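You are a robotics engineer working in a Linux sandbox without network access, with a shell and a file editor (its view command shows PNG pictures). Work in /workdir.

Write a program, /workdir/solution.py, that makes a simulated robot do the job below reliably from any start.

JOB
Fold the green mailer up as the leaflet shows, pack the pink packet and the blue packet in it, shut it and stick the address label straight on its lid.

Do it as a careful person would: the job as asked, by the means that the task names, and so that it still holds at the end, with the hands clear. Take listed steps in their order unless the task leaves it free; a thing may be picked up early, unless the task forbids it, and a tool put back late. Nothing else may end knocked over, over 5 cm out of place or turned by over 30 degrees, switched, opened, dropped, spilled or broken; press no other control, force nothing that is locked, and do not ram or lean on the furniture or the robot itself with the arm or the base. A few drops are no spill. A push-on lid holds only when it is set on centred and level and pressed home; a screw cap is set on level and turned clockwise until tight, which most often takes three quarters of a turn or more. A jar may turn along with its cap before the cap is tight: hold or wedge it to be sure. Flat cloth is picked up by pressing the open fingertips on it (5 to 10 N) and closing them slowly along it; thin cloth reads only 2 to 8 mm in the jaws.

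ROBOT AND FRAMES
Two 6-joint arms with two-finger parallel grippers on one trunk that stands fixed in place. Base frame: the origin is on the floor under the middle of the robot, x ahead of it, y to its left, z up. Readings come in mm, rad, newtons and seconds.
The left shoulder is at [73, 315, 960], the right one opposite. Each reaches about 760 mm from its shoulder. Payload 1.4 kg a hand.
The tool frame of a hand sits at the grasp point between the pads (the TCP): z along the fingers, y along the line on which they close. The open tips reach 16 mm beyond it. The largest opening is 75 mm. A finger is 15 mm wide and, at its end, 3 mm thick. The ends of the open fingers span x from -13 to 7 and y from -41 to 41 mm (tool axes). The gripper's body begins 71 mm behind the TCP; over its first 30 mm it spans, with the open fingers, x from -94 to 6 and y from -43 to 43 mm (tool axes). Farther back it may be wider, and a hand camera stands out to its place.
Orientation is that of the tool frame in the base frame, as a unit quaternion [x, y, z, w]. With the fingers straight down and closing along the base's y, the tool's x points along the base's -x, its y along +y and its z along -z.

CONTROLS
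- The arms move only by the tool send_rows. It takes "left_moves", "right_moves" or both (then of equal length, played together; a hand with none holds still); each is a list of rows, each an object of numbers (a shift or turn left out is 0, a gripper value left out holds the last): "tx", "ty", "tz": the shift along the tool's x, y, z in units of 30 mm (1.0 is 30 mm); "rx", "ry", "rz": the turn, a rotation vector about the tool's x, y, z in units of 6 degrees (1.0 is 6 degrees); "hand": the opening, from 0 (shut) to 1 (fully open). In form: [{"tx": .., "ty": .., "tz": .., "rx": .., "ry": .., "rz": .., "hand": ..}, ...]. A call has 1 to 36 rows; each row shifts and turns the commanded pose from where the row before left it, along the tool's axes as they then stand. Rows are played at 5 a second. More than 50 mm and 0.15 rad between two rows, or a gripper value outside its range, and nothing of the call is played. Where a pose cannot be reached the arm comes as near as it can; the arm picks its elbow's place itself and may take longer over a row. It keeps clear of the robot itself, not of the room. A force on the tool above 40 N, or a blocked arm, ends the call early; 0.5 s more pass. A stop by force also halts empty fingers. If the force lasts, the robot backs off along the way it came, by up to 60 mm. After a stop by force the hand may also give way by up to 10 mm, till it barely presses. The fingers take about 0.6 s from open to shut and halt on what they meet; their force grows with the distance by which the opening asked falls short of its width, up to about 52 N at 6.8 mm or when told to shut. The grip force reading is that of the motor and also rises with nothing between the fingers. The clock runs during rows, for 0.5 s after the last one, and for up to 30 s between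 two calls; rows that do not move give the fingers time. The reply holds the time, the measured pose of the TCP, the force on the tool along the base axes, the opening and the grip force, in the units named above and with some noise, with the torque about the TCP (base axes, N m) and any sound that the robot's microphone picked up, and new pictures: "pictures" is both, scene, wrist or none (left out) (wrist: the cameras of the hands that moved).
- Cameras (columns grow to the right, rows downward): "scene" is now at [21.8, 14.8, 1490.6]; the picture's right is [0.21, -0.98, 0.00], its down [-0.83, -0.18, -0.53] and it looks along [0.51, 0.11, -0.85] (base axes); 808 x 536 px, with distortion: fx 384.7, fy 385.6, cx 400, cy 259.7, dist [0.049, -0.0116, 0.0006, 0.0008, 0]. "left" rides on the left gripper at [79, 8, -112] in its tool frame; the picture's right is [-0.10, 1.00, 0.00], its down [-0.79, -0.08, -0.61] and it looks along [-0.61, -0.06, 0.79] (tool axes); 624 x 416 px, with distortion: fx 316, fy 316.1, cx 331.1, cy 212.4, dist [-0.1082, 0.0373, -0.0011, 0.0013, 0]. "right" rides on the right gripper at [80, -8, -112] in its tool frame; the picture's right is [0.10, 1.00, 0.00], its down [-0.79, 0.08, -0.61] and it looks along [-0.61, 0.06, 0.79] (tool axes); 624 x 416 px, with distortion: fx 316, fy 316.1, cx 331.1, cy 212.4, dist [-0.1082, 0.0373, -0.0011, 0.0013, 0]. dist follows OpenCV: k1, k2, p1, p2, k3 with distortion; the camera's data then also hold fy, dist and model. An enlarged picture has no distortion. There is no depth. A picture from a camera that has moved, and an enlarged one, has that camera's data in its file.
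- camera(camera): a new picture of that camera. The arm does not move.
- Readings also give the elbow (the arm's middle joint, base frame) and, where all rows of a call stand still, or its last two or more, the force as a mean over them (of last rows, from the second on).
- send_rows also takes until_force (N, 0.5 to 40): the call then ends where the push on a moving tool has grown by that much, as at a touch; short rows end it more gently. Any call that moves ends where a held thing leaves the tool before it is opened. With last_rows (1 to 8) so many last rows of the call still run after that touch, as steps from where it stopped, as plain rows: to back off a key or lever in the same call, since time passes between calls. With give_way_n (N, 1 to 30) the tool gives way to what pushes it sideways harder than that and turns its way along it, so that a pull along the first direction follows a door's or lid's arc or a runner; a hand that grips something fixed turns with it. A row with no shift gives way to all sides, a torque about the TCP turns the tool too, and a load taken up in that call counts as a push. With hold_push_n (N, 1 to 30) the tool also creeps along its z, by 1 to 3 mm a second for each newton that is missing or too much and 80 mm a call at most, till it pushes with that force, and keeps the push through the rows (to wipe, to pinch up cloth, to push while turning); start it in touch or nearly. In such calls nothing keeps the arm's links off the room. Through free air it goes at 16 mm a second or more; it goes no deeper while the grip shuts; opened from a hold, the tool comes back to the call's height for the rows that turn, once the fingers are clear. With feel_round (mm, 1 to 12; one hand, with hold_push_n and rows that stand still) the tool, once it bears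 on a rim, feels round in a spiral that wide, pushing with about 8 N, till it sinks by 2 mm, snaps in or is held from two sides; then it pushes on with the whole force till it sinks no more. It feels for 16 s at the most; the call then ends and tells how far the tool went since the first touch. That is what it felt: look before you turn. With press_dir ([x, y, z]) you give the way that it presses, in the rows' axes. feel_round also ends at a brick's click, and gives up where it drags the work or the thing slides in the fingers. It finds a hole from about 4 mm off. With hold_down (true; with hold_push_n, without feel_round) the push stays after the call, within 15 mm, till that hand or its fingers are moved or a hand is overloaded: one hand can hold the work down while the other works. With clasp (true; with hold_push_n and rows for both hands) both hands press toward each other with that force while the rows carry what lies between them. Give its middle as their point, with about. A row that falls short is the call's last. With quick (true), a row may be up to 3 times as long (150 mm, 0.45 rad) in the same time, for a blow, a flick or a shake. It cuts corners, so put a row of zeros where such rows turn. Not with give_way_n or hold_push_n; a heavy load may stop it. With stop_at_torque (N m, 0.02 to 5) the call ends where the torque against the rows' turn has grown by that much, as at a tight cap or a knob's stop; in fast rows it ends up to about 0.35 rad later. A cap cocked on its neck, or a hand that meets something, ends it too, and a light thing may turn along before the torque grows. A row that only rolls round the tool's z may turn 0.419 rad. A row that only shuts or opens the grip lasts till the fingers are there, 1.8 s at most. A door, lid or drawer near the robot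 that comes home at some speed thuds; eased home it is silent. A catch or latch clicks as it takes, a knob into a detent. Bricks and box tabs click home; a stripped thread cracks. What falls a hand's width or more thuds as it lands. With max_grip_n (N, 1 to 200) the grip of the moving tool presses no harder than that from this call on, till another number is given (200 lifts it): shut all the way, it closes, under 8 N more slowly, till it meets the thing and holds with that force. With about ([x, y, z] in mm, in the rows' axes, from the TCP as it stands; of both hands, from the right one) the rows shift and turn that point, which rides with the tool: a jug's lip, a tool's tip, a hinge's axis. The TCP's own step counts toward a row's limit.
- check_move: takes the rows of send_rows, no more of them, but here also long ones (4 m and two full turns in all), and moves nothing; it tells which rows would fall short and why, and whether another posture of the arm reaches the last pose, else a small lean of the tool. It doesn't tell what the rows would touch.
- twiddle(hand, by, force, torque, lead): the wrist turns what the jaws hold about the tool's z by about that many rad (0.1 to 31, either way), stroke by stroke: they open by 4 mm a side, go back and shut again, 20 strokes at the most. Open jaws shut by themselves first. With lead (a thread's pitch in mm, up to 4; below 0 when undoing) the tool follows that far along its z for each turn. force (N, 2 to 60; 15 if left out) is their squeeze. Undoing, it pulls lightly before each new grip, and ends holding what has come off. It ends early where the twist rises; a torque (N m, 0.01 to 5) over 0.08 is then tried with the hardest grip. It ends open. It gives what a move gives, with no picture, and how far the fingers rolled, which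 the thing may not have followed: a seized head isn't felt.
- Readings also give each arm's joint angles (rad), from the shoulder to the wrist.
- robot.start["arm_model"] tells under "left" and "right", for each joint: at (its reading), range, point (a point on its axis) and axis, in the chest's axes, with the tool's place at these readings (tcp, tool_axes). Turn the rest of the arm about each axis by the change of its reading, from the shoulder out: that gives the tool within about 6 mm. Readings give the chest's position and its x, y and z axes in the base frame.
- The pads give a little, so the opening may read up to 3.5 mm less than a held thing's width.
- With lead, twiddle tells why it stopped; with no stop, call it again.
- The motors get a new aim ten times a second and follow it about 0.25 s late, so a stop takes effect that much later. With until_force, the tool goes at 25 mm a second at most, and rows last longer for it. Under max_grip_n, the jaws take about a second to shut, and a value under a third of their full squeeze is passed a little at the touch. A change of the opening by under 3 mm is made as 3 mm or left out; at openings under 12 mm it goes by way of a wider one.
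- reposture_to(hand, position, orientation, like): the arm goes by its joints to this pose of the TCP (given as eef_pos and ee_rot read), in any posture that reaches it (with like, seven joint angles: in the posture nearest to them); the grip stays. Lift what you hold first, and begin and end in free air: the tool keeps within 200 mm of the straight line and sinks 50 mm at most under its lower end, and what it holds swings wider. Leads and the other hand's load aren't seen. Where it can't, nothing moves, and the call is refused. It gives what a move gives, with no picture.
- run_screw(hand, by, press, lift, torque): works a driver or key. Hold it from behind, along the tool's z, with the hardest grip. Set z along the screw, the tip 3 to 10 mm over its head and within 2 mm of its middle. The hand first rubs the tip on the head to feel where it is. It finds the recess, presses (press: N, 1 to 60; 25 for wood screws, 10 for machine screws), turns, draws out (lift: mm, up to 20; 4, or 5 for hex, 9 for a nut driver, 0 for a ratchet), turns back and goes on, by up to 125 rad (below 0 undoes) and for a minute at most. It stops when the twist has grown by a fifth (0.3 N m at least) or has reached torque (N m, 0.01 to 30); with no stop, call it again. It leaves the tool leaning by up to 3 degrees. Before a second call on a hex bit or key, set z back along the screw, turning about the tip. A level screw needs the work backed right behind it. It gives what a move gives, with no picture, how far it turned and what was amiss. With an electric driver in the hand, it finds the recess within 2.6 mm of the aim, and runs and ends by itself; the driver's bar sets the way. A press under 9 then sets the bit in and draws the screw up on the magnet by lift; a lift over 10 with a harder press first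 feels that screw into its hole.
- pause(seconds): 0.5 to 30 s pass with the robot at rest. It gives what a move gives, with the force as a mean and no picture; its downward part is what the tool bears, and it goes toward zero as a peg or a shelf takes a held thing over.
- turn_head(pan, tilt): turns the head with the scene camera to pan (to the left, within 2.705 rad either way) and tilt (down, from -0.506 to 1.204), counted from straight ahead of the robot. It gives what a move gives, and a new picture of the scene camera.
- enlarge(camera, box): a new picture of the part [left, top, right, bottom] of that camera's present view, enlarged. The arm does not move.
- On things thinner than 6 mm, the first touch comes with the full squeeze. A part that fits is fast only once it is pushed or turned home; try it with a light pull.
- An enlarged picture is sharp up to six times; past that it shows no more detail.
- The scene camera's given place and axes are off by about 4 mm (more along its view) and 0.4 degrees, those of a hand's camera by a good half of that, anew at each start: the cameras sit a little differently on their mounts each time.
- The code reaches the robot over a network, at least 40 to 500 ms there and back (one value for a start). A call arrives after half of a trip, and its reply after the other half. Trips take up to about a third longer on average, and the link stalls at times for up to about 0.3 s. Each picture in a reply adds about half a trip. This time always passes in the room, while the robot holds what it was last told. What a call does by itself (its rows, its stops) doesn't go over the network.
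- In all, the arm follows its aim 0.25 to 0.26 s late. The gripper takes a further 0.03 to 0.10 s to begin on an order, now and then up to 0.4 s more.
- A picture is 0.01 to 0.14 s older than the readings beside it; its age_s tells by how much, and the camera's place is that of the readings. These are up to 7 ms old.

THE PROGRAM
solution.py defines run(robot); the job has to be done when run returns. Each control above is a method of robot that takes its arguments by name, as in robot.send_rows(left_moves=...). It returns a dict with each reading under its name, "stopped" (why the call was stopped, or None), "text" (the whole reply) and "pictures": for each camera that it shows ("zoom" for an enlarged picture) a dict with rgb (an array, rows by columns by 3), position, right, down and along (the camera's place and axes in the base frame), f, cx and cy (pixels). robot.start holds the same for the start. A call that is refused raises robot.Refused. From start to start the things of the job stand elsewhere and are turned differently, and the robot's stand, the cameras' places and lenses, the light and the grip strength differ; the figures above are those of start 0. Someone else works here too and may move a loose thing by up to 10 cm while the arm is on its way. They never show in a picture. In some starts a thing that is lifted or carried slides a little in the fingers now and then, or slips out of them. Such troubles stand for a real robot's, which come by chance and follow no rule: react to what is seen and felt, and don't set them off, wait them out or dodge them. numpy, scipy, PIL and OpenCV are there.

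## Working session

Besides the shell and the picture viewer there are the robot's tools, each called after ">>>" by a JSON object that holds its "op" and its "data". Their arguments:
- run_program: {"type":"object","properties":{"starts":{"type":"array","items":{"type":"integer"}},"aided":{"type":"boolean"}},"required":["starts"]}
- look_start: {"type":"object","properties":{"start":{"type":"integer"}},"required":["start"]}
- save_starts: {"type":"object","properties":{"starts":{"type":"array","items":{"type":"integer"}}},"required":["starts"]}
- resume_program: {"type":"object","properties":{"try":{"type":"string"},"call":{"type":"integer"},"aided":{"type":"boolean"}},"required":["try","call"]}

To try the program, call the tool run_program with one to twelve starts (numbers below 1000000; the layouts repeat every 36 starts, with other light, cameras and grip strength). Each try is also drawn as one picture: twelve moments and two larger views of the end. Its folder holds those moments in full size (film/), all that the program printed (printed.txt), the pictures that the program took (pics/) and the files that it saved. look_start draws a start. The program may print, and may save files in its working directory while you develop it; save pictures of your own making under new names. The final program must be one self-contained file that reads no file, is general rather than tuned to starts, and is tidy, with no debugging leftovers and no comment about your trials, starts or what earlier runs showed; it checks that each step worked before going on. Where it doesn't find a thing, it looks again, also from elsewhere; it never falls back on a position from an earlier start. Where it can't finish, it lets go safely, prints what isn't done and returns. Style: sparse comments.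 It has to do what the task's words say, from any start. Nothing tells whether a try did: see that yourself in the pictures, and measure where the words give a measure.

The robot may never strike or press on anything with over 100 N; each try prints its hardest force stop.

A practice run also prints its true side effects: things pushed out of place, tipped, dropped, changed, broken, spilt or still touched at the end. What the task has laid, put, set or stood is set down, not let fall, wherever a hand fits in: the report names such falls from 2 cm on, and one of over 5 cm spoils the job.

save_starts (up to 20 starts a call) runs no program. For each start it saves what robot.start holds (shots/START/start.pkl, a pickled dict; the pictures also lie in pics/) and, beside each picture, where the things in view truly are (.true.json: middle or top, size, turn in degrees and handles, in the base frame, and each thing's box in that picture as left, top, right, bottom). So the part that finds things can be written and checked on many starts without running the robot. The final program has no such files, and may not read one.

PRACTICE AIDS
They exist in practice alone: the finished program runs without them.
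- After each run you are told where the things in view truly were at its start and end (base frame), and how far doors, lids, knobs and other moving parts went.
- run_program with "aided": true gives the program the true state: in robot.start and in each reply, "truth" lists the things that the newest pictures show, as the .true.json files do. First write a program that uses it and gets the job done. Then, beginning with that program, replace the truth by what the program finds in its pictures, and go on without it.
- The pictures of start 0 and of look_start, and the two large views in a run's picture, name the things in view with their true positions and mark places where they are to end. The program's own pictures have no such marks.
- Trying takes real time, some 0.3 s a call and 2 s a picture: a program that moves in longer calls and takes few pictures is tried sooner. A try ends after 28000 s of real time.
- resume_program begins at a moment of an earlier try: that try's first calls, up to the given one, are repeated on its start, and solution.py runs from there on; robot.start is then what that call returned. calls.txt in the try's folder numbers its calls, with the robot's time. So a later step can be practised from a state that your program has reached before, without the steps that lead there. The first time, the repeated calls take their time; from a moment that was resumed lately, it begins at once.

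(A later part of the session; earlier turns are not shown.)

```bash
cd /workdir && cat src/core.py src/blank.py
```

```text
import math
import re
from collections import Counter, namedtuple
from contextlib import suppress
from functools import cached_property, lru_cache, partial

import cv2
import numpy as np
from scipy.optimize import approx_fprime, least_squares
from scipy.sparse.csgraph import dijkstra
from scipy.spatial import ConvexHull
from scipy.spatial.transform import Rotation

TABLE = 740.0
DOWN = np.diag([-1.0, 1.0, -1.0])
Q_LOW = np.array([-2.58, -1.535, 0.035, -1.535, 0.035, -2.059])
Q_HIGH = np.array([3.01, 2.059, 3.054, 1.535, 3.106, 2.059])
LAG = np.radians([0.17, 0.5, 0.36, 0.23, 0.34, 0.3])
STIFFNESS = np.array([80.0, 80.0, 80.0, 10.0, 10.0, 10.0])
FLEX = np.radians([0.04, 0.04, 0.04, 0.33, 0.35, 0.1])
TIP = np.array([1.0, 0.0, 14.5])
PALM = np.array([6.0, 0.0, -71.0])
UP = np.array([0.0, 0.0, 1.0])
NONE = np.zeros(3)
WIDEST = 75.0


class Failed(Exception):
    pass


class NoRoom(Failed):
    pass


def sin(degrees):
    return math.sin(math.radians(degrees))


def cos(degrees):
    return math.cos(math.radians(degrees))


def cross(a, b):
    return np.array([a[1] * b[2] - a[2] * b[1], a[2] * b[0] - a[0] * b[2], a[0] * b[1] - a[1] * b[0]])


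def unit(v):
    v = np.asarray(v, float)
    return v / np.linalg.norm(v, axis=-1, keepdims=True)


def rot_x(a):
    c, s = math.cos(a), math.sin(a)
    return np.array([[1, 0, 0], [0, c, -s], [0, s, c]])


def rot_y(a):
    c, s = math.cos(a), math.sin(a)
    return np.array([[c, 0, s], [0, 1, 0], [-s, 0, c]])


def rot_z(a):
    c, s = math.cos(a), math.sin(a)
    return np.array([[c, -s, 0], [s, c, 0], [0, 0, 1]])


def rot_exp(v):
    return cv2.Rodrigues(np.asarray(v, float))[0]


def rot_log(R):
    return Rotation.from_matrix(R).as_rotvec()


def frame(R=None, p=(0, 0, 0)):
    T = np.eye(4)
    if R is not None:
        T[:3, :3] = R
    T[:3, 3] = p
    return T


def inverse(T):
    return frame(T[:3, :3].T, -T[:3, :3].T @ T[:3, 3])


def apply(T, p):
    return np.asarray(p, float) @ T[:3, :3].T + T[:3, 3]


def nudge(x, about=(0, 0, 0)):
    R = rot_exp(x[3:6])
    return frame(R, x[:3] + np.asarray(about) - R @ about)


def shifted(T, d):
    return frame(T[:3, :3], T[:3, 3] + d)


def blend(A, B, s):
    R = A[:3, :3] @ rot_exp(s * rot_log(A[:3, :3].T @ B[:3, :3]))
    return frame(R, A[:3, 3] + s * (B[:3, 3] - A[:3, 3]))


def gap(A, B):
    c = (np.trace(A[:3, :3].T @ B[:3, :3]) - 1) / 2
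    return np.linalg.norm(B[:3, 3] - A[:3, 3]), math.acos(min(1.0, max(-1.0, c)))


def heading(T):
    return math.degrees(math.atan2(T[1, 0], T[0, 0]))


def attitude(yaw=0.0, pitch=0.0, roll=0.0):
    """Fingers down at zero; pitch swings them along the heading, roll to its left (degrees)."""
    return rot_z(math.radians(yaw)) @ rot_y(-math.radians(pitch)) @ rot_x(math.radians(roll)) @ DOWN


class Arm:
    """Kinematics of one arm, with the errors between its readings and its true pose."""

    def __init__(self, name):
        self.name = name
        self.side = 1 if name == "left" else -1
        self.shoulder = np.array([60.0, 300.0 * self.side, 960.0])
        self.offset = np.zeros(6)
        self.base = np.eye(4)
        self.mount = np.eye(4)
        self.trim = np.zeros(6)
        self.way = np.zeros(6)
        self.lead = np.zeros(6)
        self.grip = 1.0
        self.q = self.aim = self.sent = None

    def links(self, q):
        s = self.side
        yaw = rot_z(-s * q[0])
        shoulder = self.shoulder + yaw @ [20, 0, 0]
        elbow = shoulder + yaw @ rot_y(q[1]) @ [0, 0, 264]
        wrist = elbow + yaw @ rot_y(q[1] + q[2]) @ [-60, 0, 245]
        R = yaw @ rot_y(q[1] + q[2] + q[3] - math.pi)
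        knuckle = wrist - 74 * R[:, 2]
        R = R @ rot_x(s * (q[4] - math.pi / 2)) @ rot_z(s * q[5]) @ DOWN
        return frame(R, knuckle + R @ [44, 0, 166.3]), np.array([shoulder, elbow, wrist, knuckle])

    def joints_for(self, T):
        s = self.side
        d = apply(T, [-44, 0, -166.3]) - self.shoulder
        heading = math.atan2(d[1], d[0])
        M = rot_z(-heading) @ T[:3, :3] @ DOWN
        tilt = math.atan2(M[0, 2], M[2, 2])
        r = math.hypot(d[0], d[1]) - 20 + 74 * math.sin(tilt)
        z = d[2] + 74 * math.cos(tilt)
        reach, fore = math.hypot(r, z), math.hypot(245, 60)
        bend = math.acos(max(-1.0, min(0.995, (reach ** 2 - 264 ** 2 - fore ** 2) / (2 * 264 * fore))))
        q2 = math.atan2(r, z) - math.atan2(fore * math.sin(bend), 264 + fore * math.cos(bend))
        q3 = bend + math.atan2(60, 245)
        return np.array([-s * heading, q2, q3, tilt + math.pi - q2 - q3,
                         math.pi / 2 - s * math.asin(M[1, 2]), s * math.atan2(M[1, 0], M[1, 1])])

    def sag(self, q):
        T, (shoulder, elbow, wrist, knuckle) = self.links(q)
        out = np.array([math.cos(q[0]), -self.side * math.sin(q[0]), 0])
        mass = apply(T, [-35, 0, -105])
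        lever = mass - knuckle
        weight = np.array([-lever[1], lever[0], 0]) * 0.00687
        turn = cross([-out[1], out[0], 0], wrist - knuckle) * self.side / 74
        g = np.array([0, (5.5 * elbow + 16.5 * wrist + 3.4 * knuckle + 6.9 * mass - 32.3 * shoulder) @ out / 1000 + 1.4,
                      0, (5.6 * knuckle + 6.87 * mass - 12.47 * wrist) @ out / 1000,
                      weight @ turn, -self.side * weight @ T[:3, 2]])
        return np.radians(g * [0, 0.04, 0, 0.33, 0.35, 0.1] + np.tanh(g / 0.03) * [0, 0, 0, 0.09, 0.05, 0.15])

    def true_pose(self, q, way=0.0):
        return self.base @ self.links(q + self.offset + self.sag(q) - [0.0023 * way, 0, 0, 0, 0, 0])[0]

    def solve(self, T):
        q = self.joints_for(inverse(self.base) @ T) - self.offset
        return q - self.sag(q)

    def levers(self, q, at=TIP):
        """Joint torques (N m) per newton at a tool point."""
        T, (shoulder, elbow, wrist, knuckle) = self.links(q)
        s, p = self.side, apply(T, at)
        across = np.array([s * math.sin(q[0]), math.cos(q[0]), 0])
        axes = [[0, 0, -s], across, across, across, s * cross(across, wrist - knuckle) / 74, -s * T[:3, 2]]
        return cross(np.transpose(axes), (p - [self.shoulder, shoulder, elbow, wrist, knuckle, knuckle]).T).T / 1000

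    def lean(self, q, force, at=TIP):
        """How far the command must lead the joints for the tool point to exert this force."""
        return self.levers(q, at) @ force * (1 / STIFFNESS + FLEX)

    def give(self, at=TIP):
        """How far (mm) a tool point yields to each newton."""
        J = self.levers(self.q, at)
        return 1000 * J.T @ (J / STIFFNESS[:, None])

    def miss(self, at=TIP):
        return apply(self.goal, at) - apply(self.pose, at)

    def slack(self, q):
        """Distance (rad) to the nearest joint limit."""
        return min((q - Q_LOW).min(), (Q_HIGH - q).min())

    def stretch(self, q):
        """How much farther (mm) the arm could reach."""
        return 64.5 * max(0, q[2] + min(0, self.offset[2]) - 0.24) ** 2

    def at_ease(self, q, slack):
        return self.slack(q) > slack and self.stretch(q) > 3

    def check(self, qs):
        if min(map(self.slack, qs)) < -0.025:
            raise Failed(f"the {self.name} arm does not reach")
        return qs

    @property
    def loaded(self):
        return self.q - FLEX * (self.aim + self.lead - self.q) * STIFFNESS * self.lead.any()

    @property
    def pose(self):
        return self.true_pose(self.loaded, self.way[0])

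    @property
    def goal(self):
        return self.true_pose(self.aim)


class Body:
    """The robot, commanded in true poses."""

    clicks = 0

    def __init__(self, robot):
        self.robot = robot
        self.left, self.right = self.arms = Arm("left"), Arm("right")
        self.take(robot.start)
        for arm in self.arms:
            self.resync(arm)

    def take(self, reply):
        self.reply = reply
        self.clicks += str(reply.get("heard")).count("click")
        for arm in self.arms:
            n = arm.name
            if n + "_eef_pos" not in reply:
                continue
            arm.read = frame(Rotation.from_quat(reply[n + "_ee_rot"]).as_matrix(), reply[n + "_eef_pos"])
            arm.q = np.array(reply[n + "_joint angles"])[[0, 1, 3, 4, 5, 6]]
            arm.force = np.array(reply.get(n + "_mean force", reply[n + "_wrist_force"]))
            arm.opening = reply[n + "_opening"]
        return reply

    def resync(self, arm):
        arm.sent, arm.aim, arm.trim, arm.lead = arm.read.copy(), arm.q.copy(), np.zeros(6), np.zeros(6)

    def relax(self, arm):
        """Make the pose that the hand has reached its commanded one."""
        orientation, joints = Rotation.from_matrix(arm.read[:3, :3]).as_quat(), np.insert(arm.q, 2, 0)
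        with suppress(self.robot.Refused):
            self.robot.reposture_to(hand=arm.name, position=arm.read[:3, 3].tolist(), orientation=orientation.tolist(), like=joints.tolist())
            self.resync(arm)

    def rows(self, arm, steps):
        out = []
        for q, grip, lead in steps:
            arm.way = np.clip(arm.way + (q - arm.aim) / 0.004, -1, 1)
            arm.trim = arm.trim * np.exp(-np.abs(q - arm.aim) / 0.05)
            arm.aim, arm.lead = q, lead
            T = arm.links(q + arm.trim + LAG * arm.way + lead)[0]
            step = inverse(arm.sent) @ T
            arm.sent = T
            values = np.r_[step[:3, 3] / 30, np.degrees(rot_log(step[:3, :3])) / 6]
            row = dict(zip(("tx", "ty", "tz", "rx", "ry", "rz"), values.tolist()))
            if grip is not None:
                row["hand"] = arm.grip = float(grip)
            out.append(row)
        return out

    def parted(self, paths, grips, leads):
        """Each arm's (joints, grip, lead) row by row, with long steps cut up."""
        n = len(next(iter(paths.values())))
        steps = {a: [(a.aim, None, a.lead)] for a in paths}
        for i in range(n):
            ends = {a: (qs[i], leads[a][i] if a in leads else a.lead) for a, qs in paths.items()}
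            starts = {a: steps[a][-1] for a in paths}
            sizes = [gap(a.links(starts[a][0] + starts[a][2])[0], a.links(q + lead)[0]) for a, (q, lead) in ends.items()]
            swings = [np.abs(q - starts[a][0]).max() / 0.2 for a, (q, _) in ends.items()]
            parts = math.ceil(max(1, *swings, *(max(d / 36, turn / 0.11) for d, turn in sizes)))
            for arm, (q, lead) in ends.items():
                q0, _, lead0 = starts[arm]
                grip = grips[arm][i] if np.ndim(grips.get(arm)) else grips.get(arm)
                steps[arm] += [(q0 + (q - q0) * k / parts, grip, lead0 + (lead - lead0) * k / parts)
                               for k in range(1, parts + 1)]
        return {a: rows[1:] for a, rows in steps.items()}

    def play(self, paths, grips=None, leads=None, **options):
        """Play joint paths of equal length, one per arm."""
        steps = self.parted(paths, grips or {}, leads or {})
        count = max(map(len, steps.values()))
        for i in range(0, count, 36):
            moves = {a.name + "_moves": self.rows(a, rows[i:i + 36]) for a, rows in steps.items()}
            reply = self.take(self.robot.send_rows(**moves, **options))
            if reply["stopped"] or "out of reach" in reply["text"]:
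                steps = {arm: steps.get(arm, [(arm.aim, None, arm.lead)] * count) for arm in self.arms}
                for arm in self.arms if reply["stopped"] else paths:
                    self.resync(arm)
                # Card that eases between open jaws ends a call like a lost load; the rest is played on.
                eased = re.search(r"row (\d+).*held thing", reply["text"])
                if not eased:
                    return False
                rest = {arm: list(zip(*rows[i + int(eased[1]) - 1:])) for arm, rows in steps.items()}
                return self.play(*({arm: parts[k] for arm, parts in rest.items()} for k in range(3)), **options)
        return True

    def sweep(self, arm, start, end):
        """A path that is straight in joint space, and slow at both ends."""
        distance, angle = gap(arm.links(start)[0], arm.links(end)[0])
        n = math.ceil(max(np.abs(end - start).max() / 0.1, distance / 32, angle / 0.1, 1))
        speeds = np.r_[0.35, 0.7, np.ones(n - 1), 0.6, 0.3, 0.1]
        return list(start + np.outer(np.cumsum(speeds) / speeds.sum(), end - start))

    def hold(self, arm, rows=1, grip=None, **options):
        return self.play({arm: [arm.aim] * rows}, {arm: grip}, **options)

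    def settle(self, *arms, tolerance=1.0, tries=4):
        """Work the joints against their friction until the free hands stand where they were sent."""
        for _ in range(tries):
            late = [a for a in arms if gap(a.true_pose(a.q), a.goal)[0] > tolerance]
            if not late:
                break
            for arm in late:
                miss = arm.aim - arm.q
                off, way = np.abs(miss) > 0.0012, np.sign(miss)
                further = off & (arm.way * way > 0.9)
                arm.trim = np.clip(np.where(further, arm.trim + 0.8 * miss, arm.trim * np.where(off, 0.5, 1)), -0.02, 0.02)
                arm.way = np.where(off, way, arm.way)
            if not self.play({a: [a.aim] for a in late}):
                raise Failed("a hand is blocked")


def aimed(point, z, x, at=TIP):
    """Pose with the fingers along z, the camera side toward x and the tool point `at` on point."""
    z = unit(z)
    x = unit(np.asarray(x, float) - np.dot(x, z) * z)
    R = np.column_stack([x, cross(z, x), z])
    return frame(R, np.asarray(point, float) - R @ at)
def mirrored(points):
    return [(-u, v) for u, v in points][::-1]


def symmetric(points):
    return points + mirrored(points)


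def blank_panels():
    """Panels by name: parent, a point on the crease, the direction away from it, and the outline."""
    ear = [(85.4, 62.7), (136, 62.7), (139.5, 65.6), (139.5, 104.3), (115.3, 118), (85.4, 120.5)]
    panels = {
        "base": (None, (0, 0), (0, 0), symmetric([(88.5, -59), (88.5, 59)])),
        "front": ("base", (0, -59), (0, -1),
                  symmetric([(5.2, -113.1), (9.1, -117), (10.5, -122.2), (85.4, -122.2), (85.4, -59)])),
        "back": ("base", (0, 59), (0, 1), symmetric([(85.4, 59), (85.4, 122)])),
        "lid": ("back", (0, 122), (0, 1), symmetric([(77.3, 122), (77.3, 236.4)])),
        "tuck": ("lid", (0, 236.4), (0, 1),
                 symmetric([(72, 236.4), (72, 271.5), (70.2, 279.8), (65.8, 286.9), (59, 291.8), (50.5, 293.4)])),
    }
    right = {
        "front ear": ("front", 85.4, [(u, -v) for u, v in ear][::-1]),
        "back ear": ("back", 85.4, ear),
        "wing": ("lid", 77.3, [(77.3, 124), (93.7, 130.8), (104, 138.4), (117, 152.8), (130.7, 173.5),
                               (130.7, 211.6), (77.3, 229.6)]),
        "outer": ("base", 88.5, [(88.5, -60.1), (151.3, -60.1), (151.3, 60.1), (88.5, 60.1)]),
        "top": ("outer", 151.3, [(151.3, -56.1), (158, -56.1), (158, 56.1), (151.3, 56.1)]),
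        "inner": ("top", 158, [(158, -56), (219.1, -53), (219.1, 53), (158, 56)]),
    }
    for s in (1, -1):
        for name, (parent, u, outline) in right.items():
            parent = (parent, s) if parent in right else parent
            panels[name, s] = (parent, (s * u, 0), (s, 0), outline if s > 0 else mirrored(outline))
    return panels


PANELS = blank_panels()
CARD = 3.0


@lru_cache(4096)
def creased(name, angle):
    _, point, away, _ = PANELS[name]
    return nudge(np.array([0, 0, 0, away[1], -away[0], 0]) * math.radians(angle), np.array([*point, CARD / 2]))


def panel_pose(name, angles):
    """A panel's move from its place in the flat blank, for crease angles in degrees."""
    parent = PANELS[name][0]
    return panel_pose(parent, angles) @ creased(name, angles.get(name, 0.0)) if parent else np.eye(4)


def folded(angles):
    return {name: panel_pose(name, angles) for name in PANELS}


def crease_line(name, angles):
    """A point on a crease, and the axis about which it folds."""
    _, point, away, _ = PANELS[name]
    T = panel_pose(name, angles)
    return apply(T, [*point, CARD / 2]), T[:3, :3] @ [away[1], -away[0], 0]


@lru_cache(None)
def panel_size(name):
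    """A panel's length along its crease, and its width from there."""
    _, point, away, outline = PANELS[name]
    out = (np.array(outline) - point) @ away
    return np.ptp(np.array(outline)[out < 0.1] @ away[::-1]), out.max()


def crease_moment(name, angle, rest):
    """The moment (N mm) that holds a crease at this angle."""
    spring = max(12.0, 0.44 * abs(angle) + 5, 0.8 * abs(rest) + 9)
    ears = np.interp(angle, [135, 143], [0, 250]) if name in ("front", "back") else 0
    return ears + 1.35 * panel_size(name)[0] * min(1.0, max(-1.0 if rest < 10 else -0.2, (angle - rest) / spring))


def sprung_back(angle):
    return math.copysign(max(0.0, 0.56 * abs(angle) - 5), angle)
```

```bash
cd /workdir && cat src/shape.py src/plan.py src/mover.py
```

```text
def block(x, y, z):
    return np.array([[a, b, c] for a in x for b in y for c in z], float)


def strung(p, q, pitch):
    return np.linspace(p, q, int(np.linalg.norm(np.subtract(q, p)) / pitch) + 2)


def thinned(points, pitch):
    return points[np.sort(np.unique((points / pitch).round(), axis=0, return_index=True)[1])]


class Shape:
    """Convex solids, known by their faces and by points along their edges."""

    def __init__(self, *solids, pitch=22.0):
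        self.solids = solids
        hulls = [ConvexHull(corners) for corners in solids]
        faces = [np.unique(hull.equations.round(4), axis=0) for hull in hulls]
        self.faces = np.concatenate(faces)
        self.ends = np.cumsum([0] + [len(f) for f in faces])
        edges = [strung(*hull.points[[s[i], s[i - 1]]], pitch) for hull in hulls for s in hull.simplices for i in range(3)]
        self.points = np.concatenate([*solids, thinned(np.concatenate(edges), pitch)])

    def distances(self, points):
        """Each solid's distance from the nearest of the points."""
        heights = self.faces[:, :3] @ points.T + self.faces[:, 3:]
        return np.array([heights[a:b].max(0).min() for a, b in zip(self.ends, self.ends[1:])])


FINGER = np.r_[block((-5, 6.5), (0, 2.5), [14.5]), block((-89, 24), (0, 30), [-50]), block((-89, 10), (0, 30), [-70])]
HAND_BODY = [block((-94, 8), (-43, 43), (-101, -71)), block((-76, -12), (-32, 32), (-200, -100)),
             block((62, 102), (-26, 26), (-135, -100)), block((-10, 70), (-8, 8), (-140, -125))]
TRUNK = Shape(block((-100, 150), (-425, 425), (0, 855)), block((-100, 100), (-350, 350), (855, 1010)), pitch=2000)
DEPTH = 620
WALLS = [block((3, 400), (-2000, 400), (-700, 1500)), block((-1500, 400), (3, 400), (-700, 1500))]
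PACKET = block((-41, 41), (-25, 25), (-9, 9))
LABEL = block((-50, 50), (-46, 46), (-0.5, 0))
SOLIDS = {"pink": PACKET, "blue": PACKET, "label": LABEL, "feeder": block((-64, 64), (-22, 100), (-110, 0))}


@lru_cache(None)
def hand_shape(opening):
    finger = FINGER + [0, opening / 2, 0]
    return Shape(finger, finger * [1, -1, 1], *HAND_BODY)


def panel_points(outline, pitch=7.0):
    outline = np.array(outline, np.float32)
    (u0, v0), (u1, v1) = outline.min(0), outline.max(0)
    inner = [(u, v) for u in np.arange(u0, u1, 3 * pitch) for v in np.arange(v0, v1, 3 * pitch)
             if cv2.pointPolygonTest(outline, (float(u), float(v)), False) > 0]
    rim = np.concatenate([strung(p, q, pitch)[1:] for p, q in zip(outline, np.roll(outline, 1, 0))])
    points = np.r_[rim, np.reshape(inner, (-1, 2))]
    return np.c_[points, np.full(len(points), CARD / 2)]


PANEL_POINTS = {name: panel_points(panel[3]) for name, panel in PANELS.items()}


@lru_cache(256)
def card_points(angles, without=()):
    return np.concatenate([apply(T, PANEL_POINTS[name]) for name, T in folded(dict(angles)).items() if name not in without])
# A hand's part in a step: it exerts force at its point `at` and may touch the panels `on` or the card within `near` of it.
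# It is kept on course along the first `free` of its axes and follows the card along the others.
Touch = namedtuple("Touch", "pose opening force at on axes free near", defaults=(0.0, NONE, TIP, (), np.eye(3), 0, 0))
Stage = namedtuple("Stage", "hands place angles")
RANDOM = np.random.default_rng(0)


def turn(axis, degrees):
    return rot_exp(math.radians(degrees) * unit(axis))


def tipped(point, axis, degrees):
    return nudge(np.r_[NONE, math.radians(degrees) * unit(axis)], np.array(point, float))


def leaning(right, back, spin, side=1):
    """Fingers down in the mailer's axes, the wrist leaning right and back, the camera spun from the front to the right."""
    down = np.array([[0.0, -1, 0], [-1, 0, 0], [0, 0, -1]])
    return rot_y(math.radians(side * right)) @ rot_x(-math.radians(back)) @ rot_z(math.radians(side * spin)) @ down


def posed(R, point, at=TIP):
    return frame(R, np.asarray(point, float) - R @ at)


def backed(touch, shift, **changes):
    return touch._replace(**{"pose": shifted(touch.pose, shift), "force": NONE, "free": 0, **changes})


def carried(touch, move):
    return touch._replace(pose=move @ touch.pose, force=move[:3, :3] @ touch.force, axes=touch.axes @ move[:3, :3].T)


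def limbs(arm, q):
    """The hand's pose and points along the arm."""
    T, joints = arm.links(q + arm.offset)
    _, elbow, wrist, knuckle = apply(arm.base, joints)
    return arm.base @ T, np.array([knuckle, wrist, 0.75 * wrist + 0.25 * elbow, (wrist + elbow) / 2, elbow])


def apart(one, two):
    spare = [np.linalg.norm(one[2][:, None] - two[2], axis=2).min() - 145]
    for (shape, T, _), (other, U, limb) in ((one, two), (two, one)):
        spare += [shape.distances(apply(inverse(T) @ U, other.points)).min() - 15, shape.distances(apply(inverse(T), limb)).min() - 70]
    return min(spare)


def margins(stage, room):
    """Spare distances (mm) from joint limits, the table, the room, the card and the other hand."""
    angles = tuple(stage.angles.items())
    card = apply(stage.place, card_points(angles))
    out = {"card room": room.distances(card[::2])[len(TRUNK.solids):].min() + 8, "card table": card[:, 2].min() - TABLE + 20}
    real, sent = [], []
    for arm, touch in stage.hands.items():
        q, shape, back = arm.solve(touch.pose), hand_shape(4 * round(touch.opening / 4)), inverse(touch.pose)
        reached, limb = limbs(arm, q)
        points = apply(touch.pose, shape.points)
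        pressed = q + arm.lean(q, touch.force, touch.at) if touch.force.any() else q
        slack = 100 * min(arm.slack(q), arm.slack(pressed))
        stretch = min(arm.stretch(q), arm.stretch(pressed) + 3) - (gap(reached, touch.pose)[0] if arm.stretch(q) < 0.7 else 0)
        command, joints = arm.links(pressed)
        near = shape.distances(apply(back, card))
        if touch.on or touch.near:
            others = apply(back @ stage.place, card_points(angles, touch.on))
            near[:2] = shape.distances(others[((others - touch.at) ** 2).sum(1) > touch.near ** 2])[:2]
        out[arm.name + " joints"] = min(2 * slack, slack * math.sin(q[4]), 100 * math.sin(q[4]) - 17, stretch - 6)
        out[arm.name + " trunk"] = min(TRUNK.distances(apply(command, shape.points)).min() - 17, TRUNK.distances(joints[2:]).min() - 62)
        out[arm.name + " table"] = points[shape.points[:, 2] < -45, 2].min() - TABLE - 8
        motor = limb[1] + 28 * np.array([math.sin(q[0]), arm.side * math.cos(q[0]), 0])
        out[arm.name + " room"] = min(room.distances(points).min(), room.distances(np.r_[limb, [motor]]).min() - 55)
        out[arm.name + " fingers"] = 2 * near[:2].min()
        out[arm.name + " card"] = min(near[2:].min(), np.linalg.norm(card[::6, None] - limb, axis=2).min() - 45)
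        real.append((shape, touch.pose, limb))
        sent.append(real[-1] if pressed is q else (shape, *limbs(arm, pressed)))
    if len(real) == 2:
        out["hands"] = apart(*real)
        out["commands"] = apart(*sent) + 5 if any(t.force.any() for t in stage.hands.values()) else out["hands"] + 5
    return out


def choose(make, room, ranges, others=(), wanted=15.0, tries=4):
    """The settings, each given as (liked, low, high), that leave the most room in the stages that make(*settings) gives."""
    liked, low, high = np.array(ranges, float).T
    span = high - low

    def spare(x):
        return np.array([m for stage in make(*(low + (x - 1) * span)) for m in margins(stage, room).values()])

    def misfit(x):
        lack = np.maximum(wanted - spare(x), 0)
        return np.r_[lack * np.sqrt(1 + np.minimum(lack, 2 * wanted) / 4), 12 * (x - 1 - (liked - low) / span)]

    starts = [1 + (np.array(guess) - low) / span for guess in (liked, *others)]
    best = None
    for i in range(len(starts) + tries - 1):
        x = starts[i] if i < len(starts) else min(1 + RANDOM.random((15, len(span))), key=lambda x: (misfit(x) ** 2).sum())
        fit = least_squares(misfit, np.clip(x, 1.001, 1.999), bounds=(1, 2), diff_step=0.004, max_nfev=20, ftol=0.02, xtol=0.003)
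        if best is None or fit.cost < best.cost:
            best, least = fit, spare(fit.x).min()
        if least > wanted / 2:
            break
    return low + (best.x - 1) * span, least
class Mover(Body):
    """Moves the hands among the things on the table."""

    def __init__(self, robot):
        super().__init__(robot)
        self.place, self.angles, self.table, self.room = np.eye(4), dict.fromkeys(PANELS, 0.0), None, None
        self.loose, self.others = {}, []

    def furnish(self, *without):
        loose = [apply(T, SOLIDS[name]) for name, T in self.loose.items() if name not in without]
        self.room = Shape(*TRUNK.solids, *(apply(self.table, wall) for wall in WALLS), *loose, *self.others, pitch=2000)

    def on_table(self, points):
        """How far the points lie behind the table's front edge."""
        return apply(inverse(self.table), points)[..., 0] + DEPTH

    def hand(self, side):
        return self.right if side > 0 else self.left

    def stage(self, hands, angles=None, place=None):
        return Stage(hands, self.place if place is None else place, {**self.angles, **(angles or {})})

    def best(self, make, ranges, others=(), ways=((),)):
        """The room that the best of the ways leaves, and that way (a tuple of first arguments for make) with its settings."""
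        found = []
        for way in ways:
            settings, least = choose(partial(make, *way), self.room, ranges, others)
            found.append((least, [*way, *settings]))
            if least > 6:
                break
        return max(found, key=lambda f: f[0])

    def approved(self, what, make, least, settings):
        self.planned(what, make, settings)
        if least < -4:
            raise NoRoom(f"there is no room to {what}")
        return settings

    def plan(self, what, make, *choices, **more):
        return self.approved(what, make, *self.best(make, *choices, **more))

    def resting(self, arm):
        wall = 300 - apply(inverse(self.table), [290, 300, TABLE])[1]
        return Touch(posed(attitude(-15 * arm.side, 20), [290, min(420 * arm.side, wall - 125), 1040]))

    def rest(self, *arms):
        for arm in arms or self.arms:
            if gap(arm.goal, self.resting(arm).pose)[0] > 15:
                self.travel(arm, self.resting(arm))

    def route(self, arm, touch, wanted):
        """Joint positions by which the arm gets to the pose, as clear of everything as may be."""
        other = self.hand(arm.side)
        opening = max(touch.opening, arm.grip * WIDEST)

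        def spare(q):
            hands = {arm: Touch(arm.true_pose(q), opening), other: Touch(other.goal, other.grip * WIDEST)}
            found = margins(self.stage(hands), self.room)
            return np.array([found["hands"]] + [found[f"{arm.name} {name}"] for name in ("trunk", "table", "room", "fingers", "card")])

        def lack(q):
            T = arm.true_pose(q)
            needed = np.min([least - 2 + 0.2 * gap(T, end)[0] for least, end in zip(given, ends)], axis=0)
            return np.maximum(np.minimum(needed, wanted) - spare(q), 0) @ [1, 0.5, 1, 2, 0.5, 1]

        ends = [arm.goal, touch.pose]
        poses = [shifted(T, d) for T in ends for k in (50, 120, 200) for d in (k * UP, -k * T[:3, 2], k * unit([-0.3, arm.side, 1]))]
        poses += [shifted(blend(*ends, 0.5), [x, y * arm.side, z]) for x, y, z in ((0, 0, 120), (0, 120, 80), (-80, 60, 160))]
        nodes = [arm.aim, arm.solve(touch.pose)] + [q for q in map(arm.solve, poses + [self.resting(arm).pose]) if arm.at_ease(q, 0.03)]
        given = [spare(q) for q in nodes[:2]]
        cost = np.linalg.norm((np.array(nodes)[:, None] - nodes) * [2, 2, 2, 1, 1, 1], axis=2) + 0.05
        tried = set()
        while True:
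            before, way = dijkstra(cost, indices=0, return_predecessors=True)[1], [1]
            while way[0]:
                way.insert(0, before[way[0]])
            new = [leg for leg in zip(way, way[1:]) if leg not in tried]
            if not new:
                self.noted("route", arm, sum(cost[leg] for leg in zip(way, way[1:])), way)
                return [nodes[i] for i in way]
            for i, j in new:
                along = np.linspace(nodes[i], nodes[j], int(cost[i, j] / 0.09) + 3)
                cost[i, j] = cost[j, i] = cost[i, j] + (max(map(lack, along)) / 5) ** 2
                tried |= {(i, j), (j, i)}

    def travel(self, arm, touch, clearance=24.0):
        way = self.route(arm, touch, clearance)
        path = [q for start, end in zip(way, way[1:]) for q in self.sweep(arm, start, end)]
        grips = np.where(np.arange(len(path)) < len(path) // 2, arm.grip, touch.opening / WIDEST)
        if not self.play({arm: arm.check(path)}, {arm: grips}, {arm: np.zeros((len(path), 6))}):
            raise Failed(f"the {arm.name} arm was stopped on its way")

    def glide(self, *steps, step=15.0, rows=1, **options):
        """Take the hands through these touches in straight lines, with their forces and openings."""
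        arms = list(steps[0])
        paths, grips, leads = ({arm: [] for arm in arms} for _ in range(3))
        last = {arm: (arm.goal, arm.grip, arm.lead) for arm in arms}
        for hands in steps:
            sizes = [gap(last[arm][0], hands[arm].pose) for arm in arms]
            jaws = max(abs(t.opening - last[arm][1] * WIDEST) * t.force.any() for arm, t in hands.items())
            n = max(rows, *(math.ceil(max(d / step, a / 0.1, jaws / 6)) for d, a in sizes))
            for arm in arms:
                touch, (T, grip, lead) = hands[arm], last[arm]
                last[arm] = touch.pose, touch.opening / WIDEST, arm.lean(arm.solve(touch.pose), touch.force, touch.at)
                for s in np.arange(1, n + 1) / n:
                    paths[arm] += arm.check([arm.solve(blend(T, touch.pose, s))])
                    grips[arm].append(min(1.0, max(0.0, grip + s * (last[arm][1] - grip))))
                    leads[arm].append(lead + s * (last[arm][2] - lead))
        if not self.play(paths, grips, leads, **options):
            raise Failed("a hand was stopped")

    def guide(self, steps, limit=5.0, give=5.0, astray=math.inf, optional=0):
        """Take the hands through these touches, pressing harder or less as they lag or run ahead; the last may be optional."""
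        slip = {arm: np.zeros(3) for arm in steps[0]}
        extra = {arm: np.zeros(3) for arm in steps[0]}
        sent = []
        for hands, left in zip(steps, range(len(steps))[::-1]):
            for attempt in range(3 if left else 6):
                sent.append({arm: t._replace(pose=shifted(t.pose, slip[arm] @ t.axes), force=t.force + extra[arm] @ t.axes)
                             for arm, t in hands.items()})
                try:
                    self.glide(sent[-1], rows=1 if attempt else 2)
                except Failed:
                    if left >= optional:
                        raise
                    return self.glide(sent[-3], rows=3)
                lags = []
                for arm, t in hands.items():
                    miss, free = t.axes @ (apply(t.pose, t.at) - apply(arm.pose, t.at)), t.axes[:t.free]
                    lag = miss[:t.free] + slip[arm][:t.free]
                    slip[arm][t.free:] = np.clip(-miss[t.free:], -give, give)
                    more = 0.8 * np.linalg.solve(free @ arm.give(t.at) @ free.T + np.eye(t.free), lag) + 0.04 * lag
                    extra[arm][:t.free] = np.clip(extra[arm][:t.free] + more, -limit, limit)
                    lags.append(np.linalg.norm(lag))
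                    self.trace(arm, t, miss, extra[arm])
                    if abs(miss[1]) > astray and left >= optional:
                        raise Failed("a finger strays on the card")
                if max(lags) < (4 if left else 2):
                    break
            if max(lags) > 15 and left >= optional:
                raise Failed("the card does not follow the hand")

    def approach(self, arm, touch, away, check=None):
        """Bring the hand to the touch from that far away, without its force."""
        self.travel(arm, backed(touch, away))
        if check:
            check()
        self.glide(*[{arm: backed(touch, (left + 4 * touch.force.any()) * unit(away))} for left in (9, 4, 0)])
        self.settle(arm, tries=2)

    def press(self, hands):
        (arm, touch), = hands.items()
        self.approach(arm, touch, 45 * UP)
        self.glide({arm: touch}, rows=4)

    def leave(self, arm, away, opening=None):
        touch = Touch(arm.goal, arm.grip * WIDEST)
        steps = [touch, touch] if arm.lead.any() else []
        if opening is not None:
            touch = touch._replace(opening=opening)
            steps += [touch] * 3
        least = min(0, margins(self.stage({arm: touch}), self.room)[arm.name + " room"] - 4)
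        for shift in strung(NONE, away, 20)[1:]:
            spare, q = margins(self.stage({arm: backed(touch, shift)}), self.room), arm.solve(shifted(touch.pose, shift))
            if spare[arm.name + " trunk"] < -8 or spare[arm.name + " room"] < least or arm.slack(q) < -0.02:
                break
            steps.append(backed(touch, shift))
        self.glide(*[{arm: t} for t in steps or [touch]], step=20)

    def withdraw(self, *arms):
        """Let go, draw the fingers out and go to rest, as far as each of these can be done."""
        busy = [arm for arm in arms if gap(arm.goal, self.resting(arm).pose)[0] > 15]
        for arm in sorted(busy, key=lambda arm: -arm.pose[2, 3]):
            with suppress(Failed, self.robot.Refused):
                self.relax(arm)
                gripped = arm.opening > 1
                away = np.maximum(-90 * arm.pose[:3, 2], [-90, -90, -10])
                self.leave(arm, away, min(WIDEST, arm.opening + gripped * (22 if away[2] > 45 else 55)))
        for arm in busy:
            with suppress(Failed, self.robot.Refused):
                self.travel(arm, self.resting(arm)._replace(opening=arm.grip * WIDEST))
```

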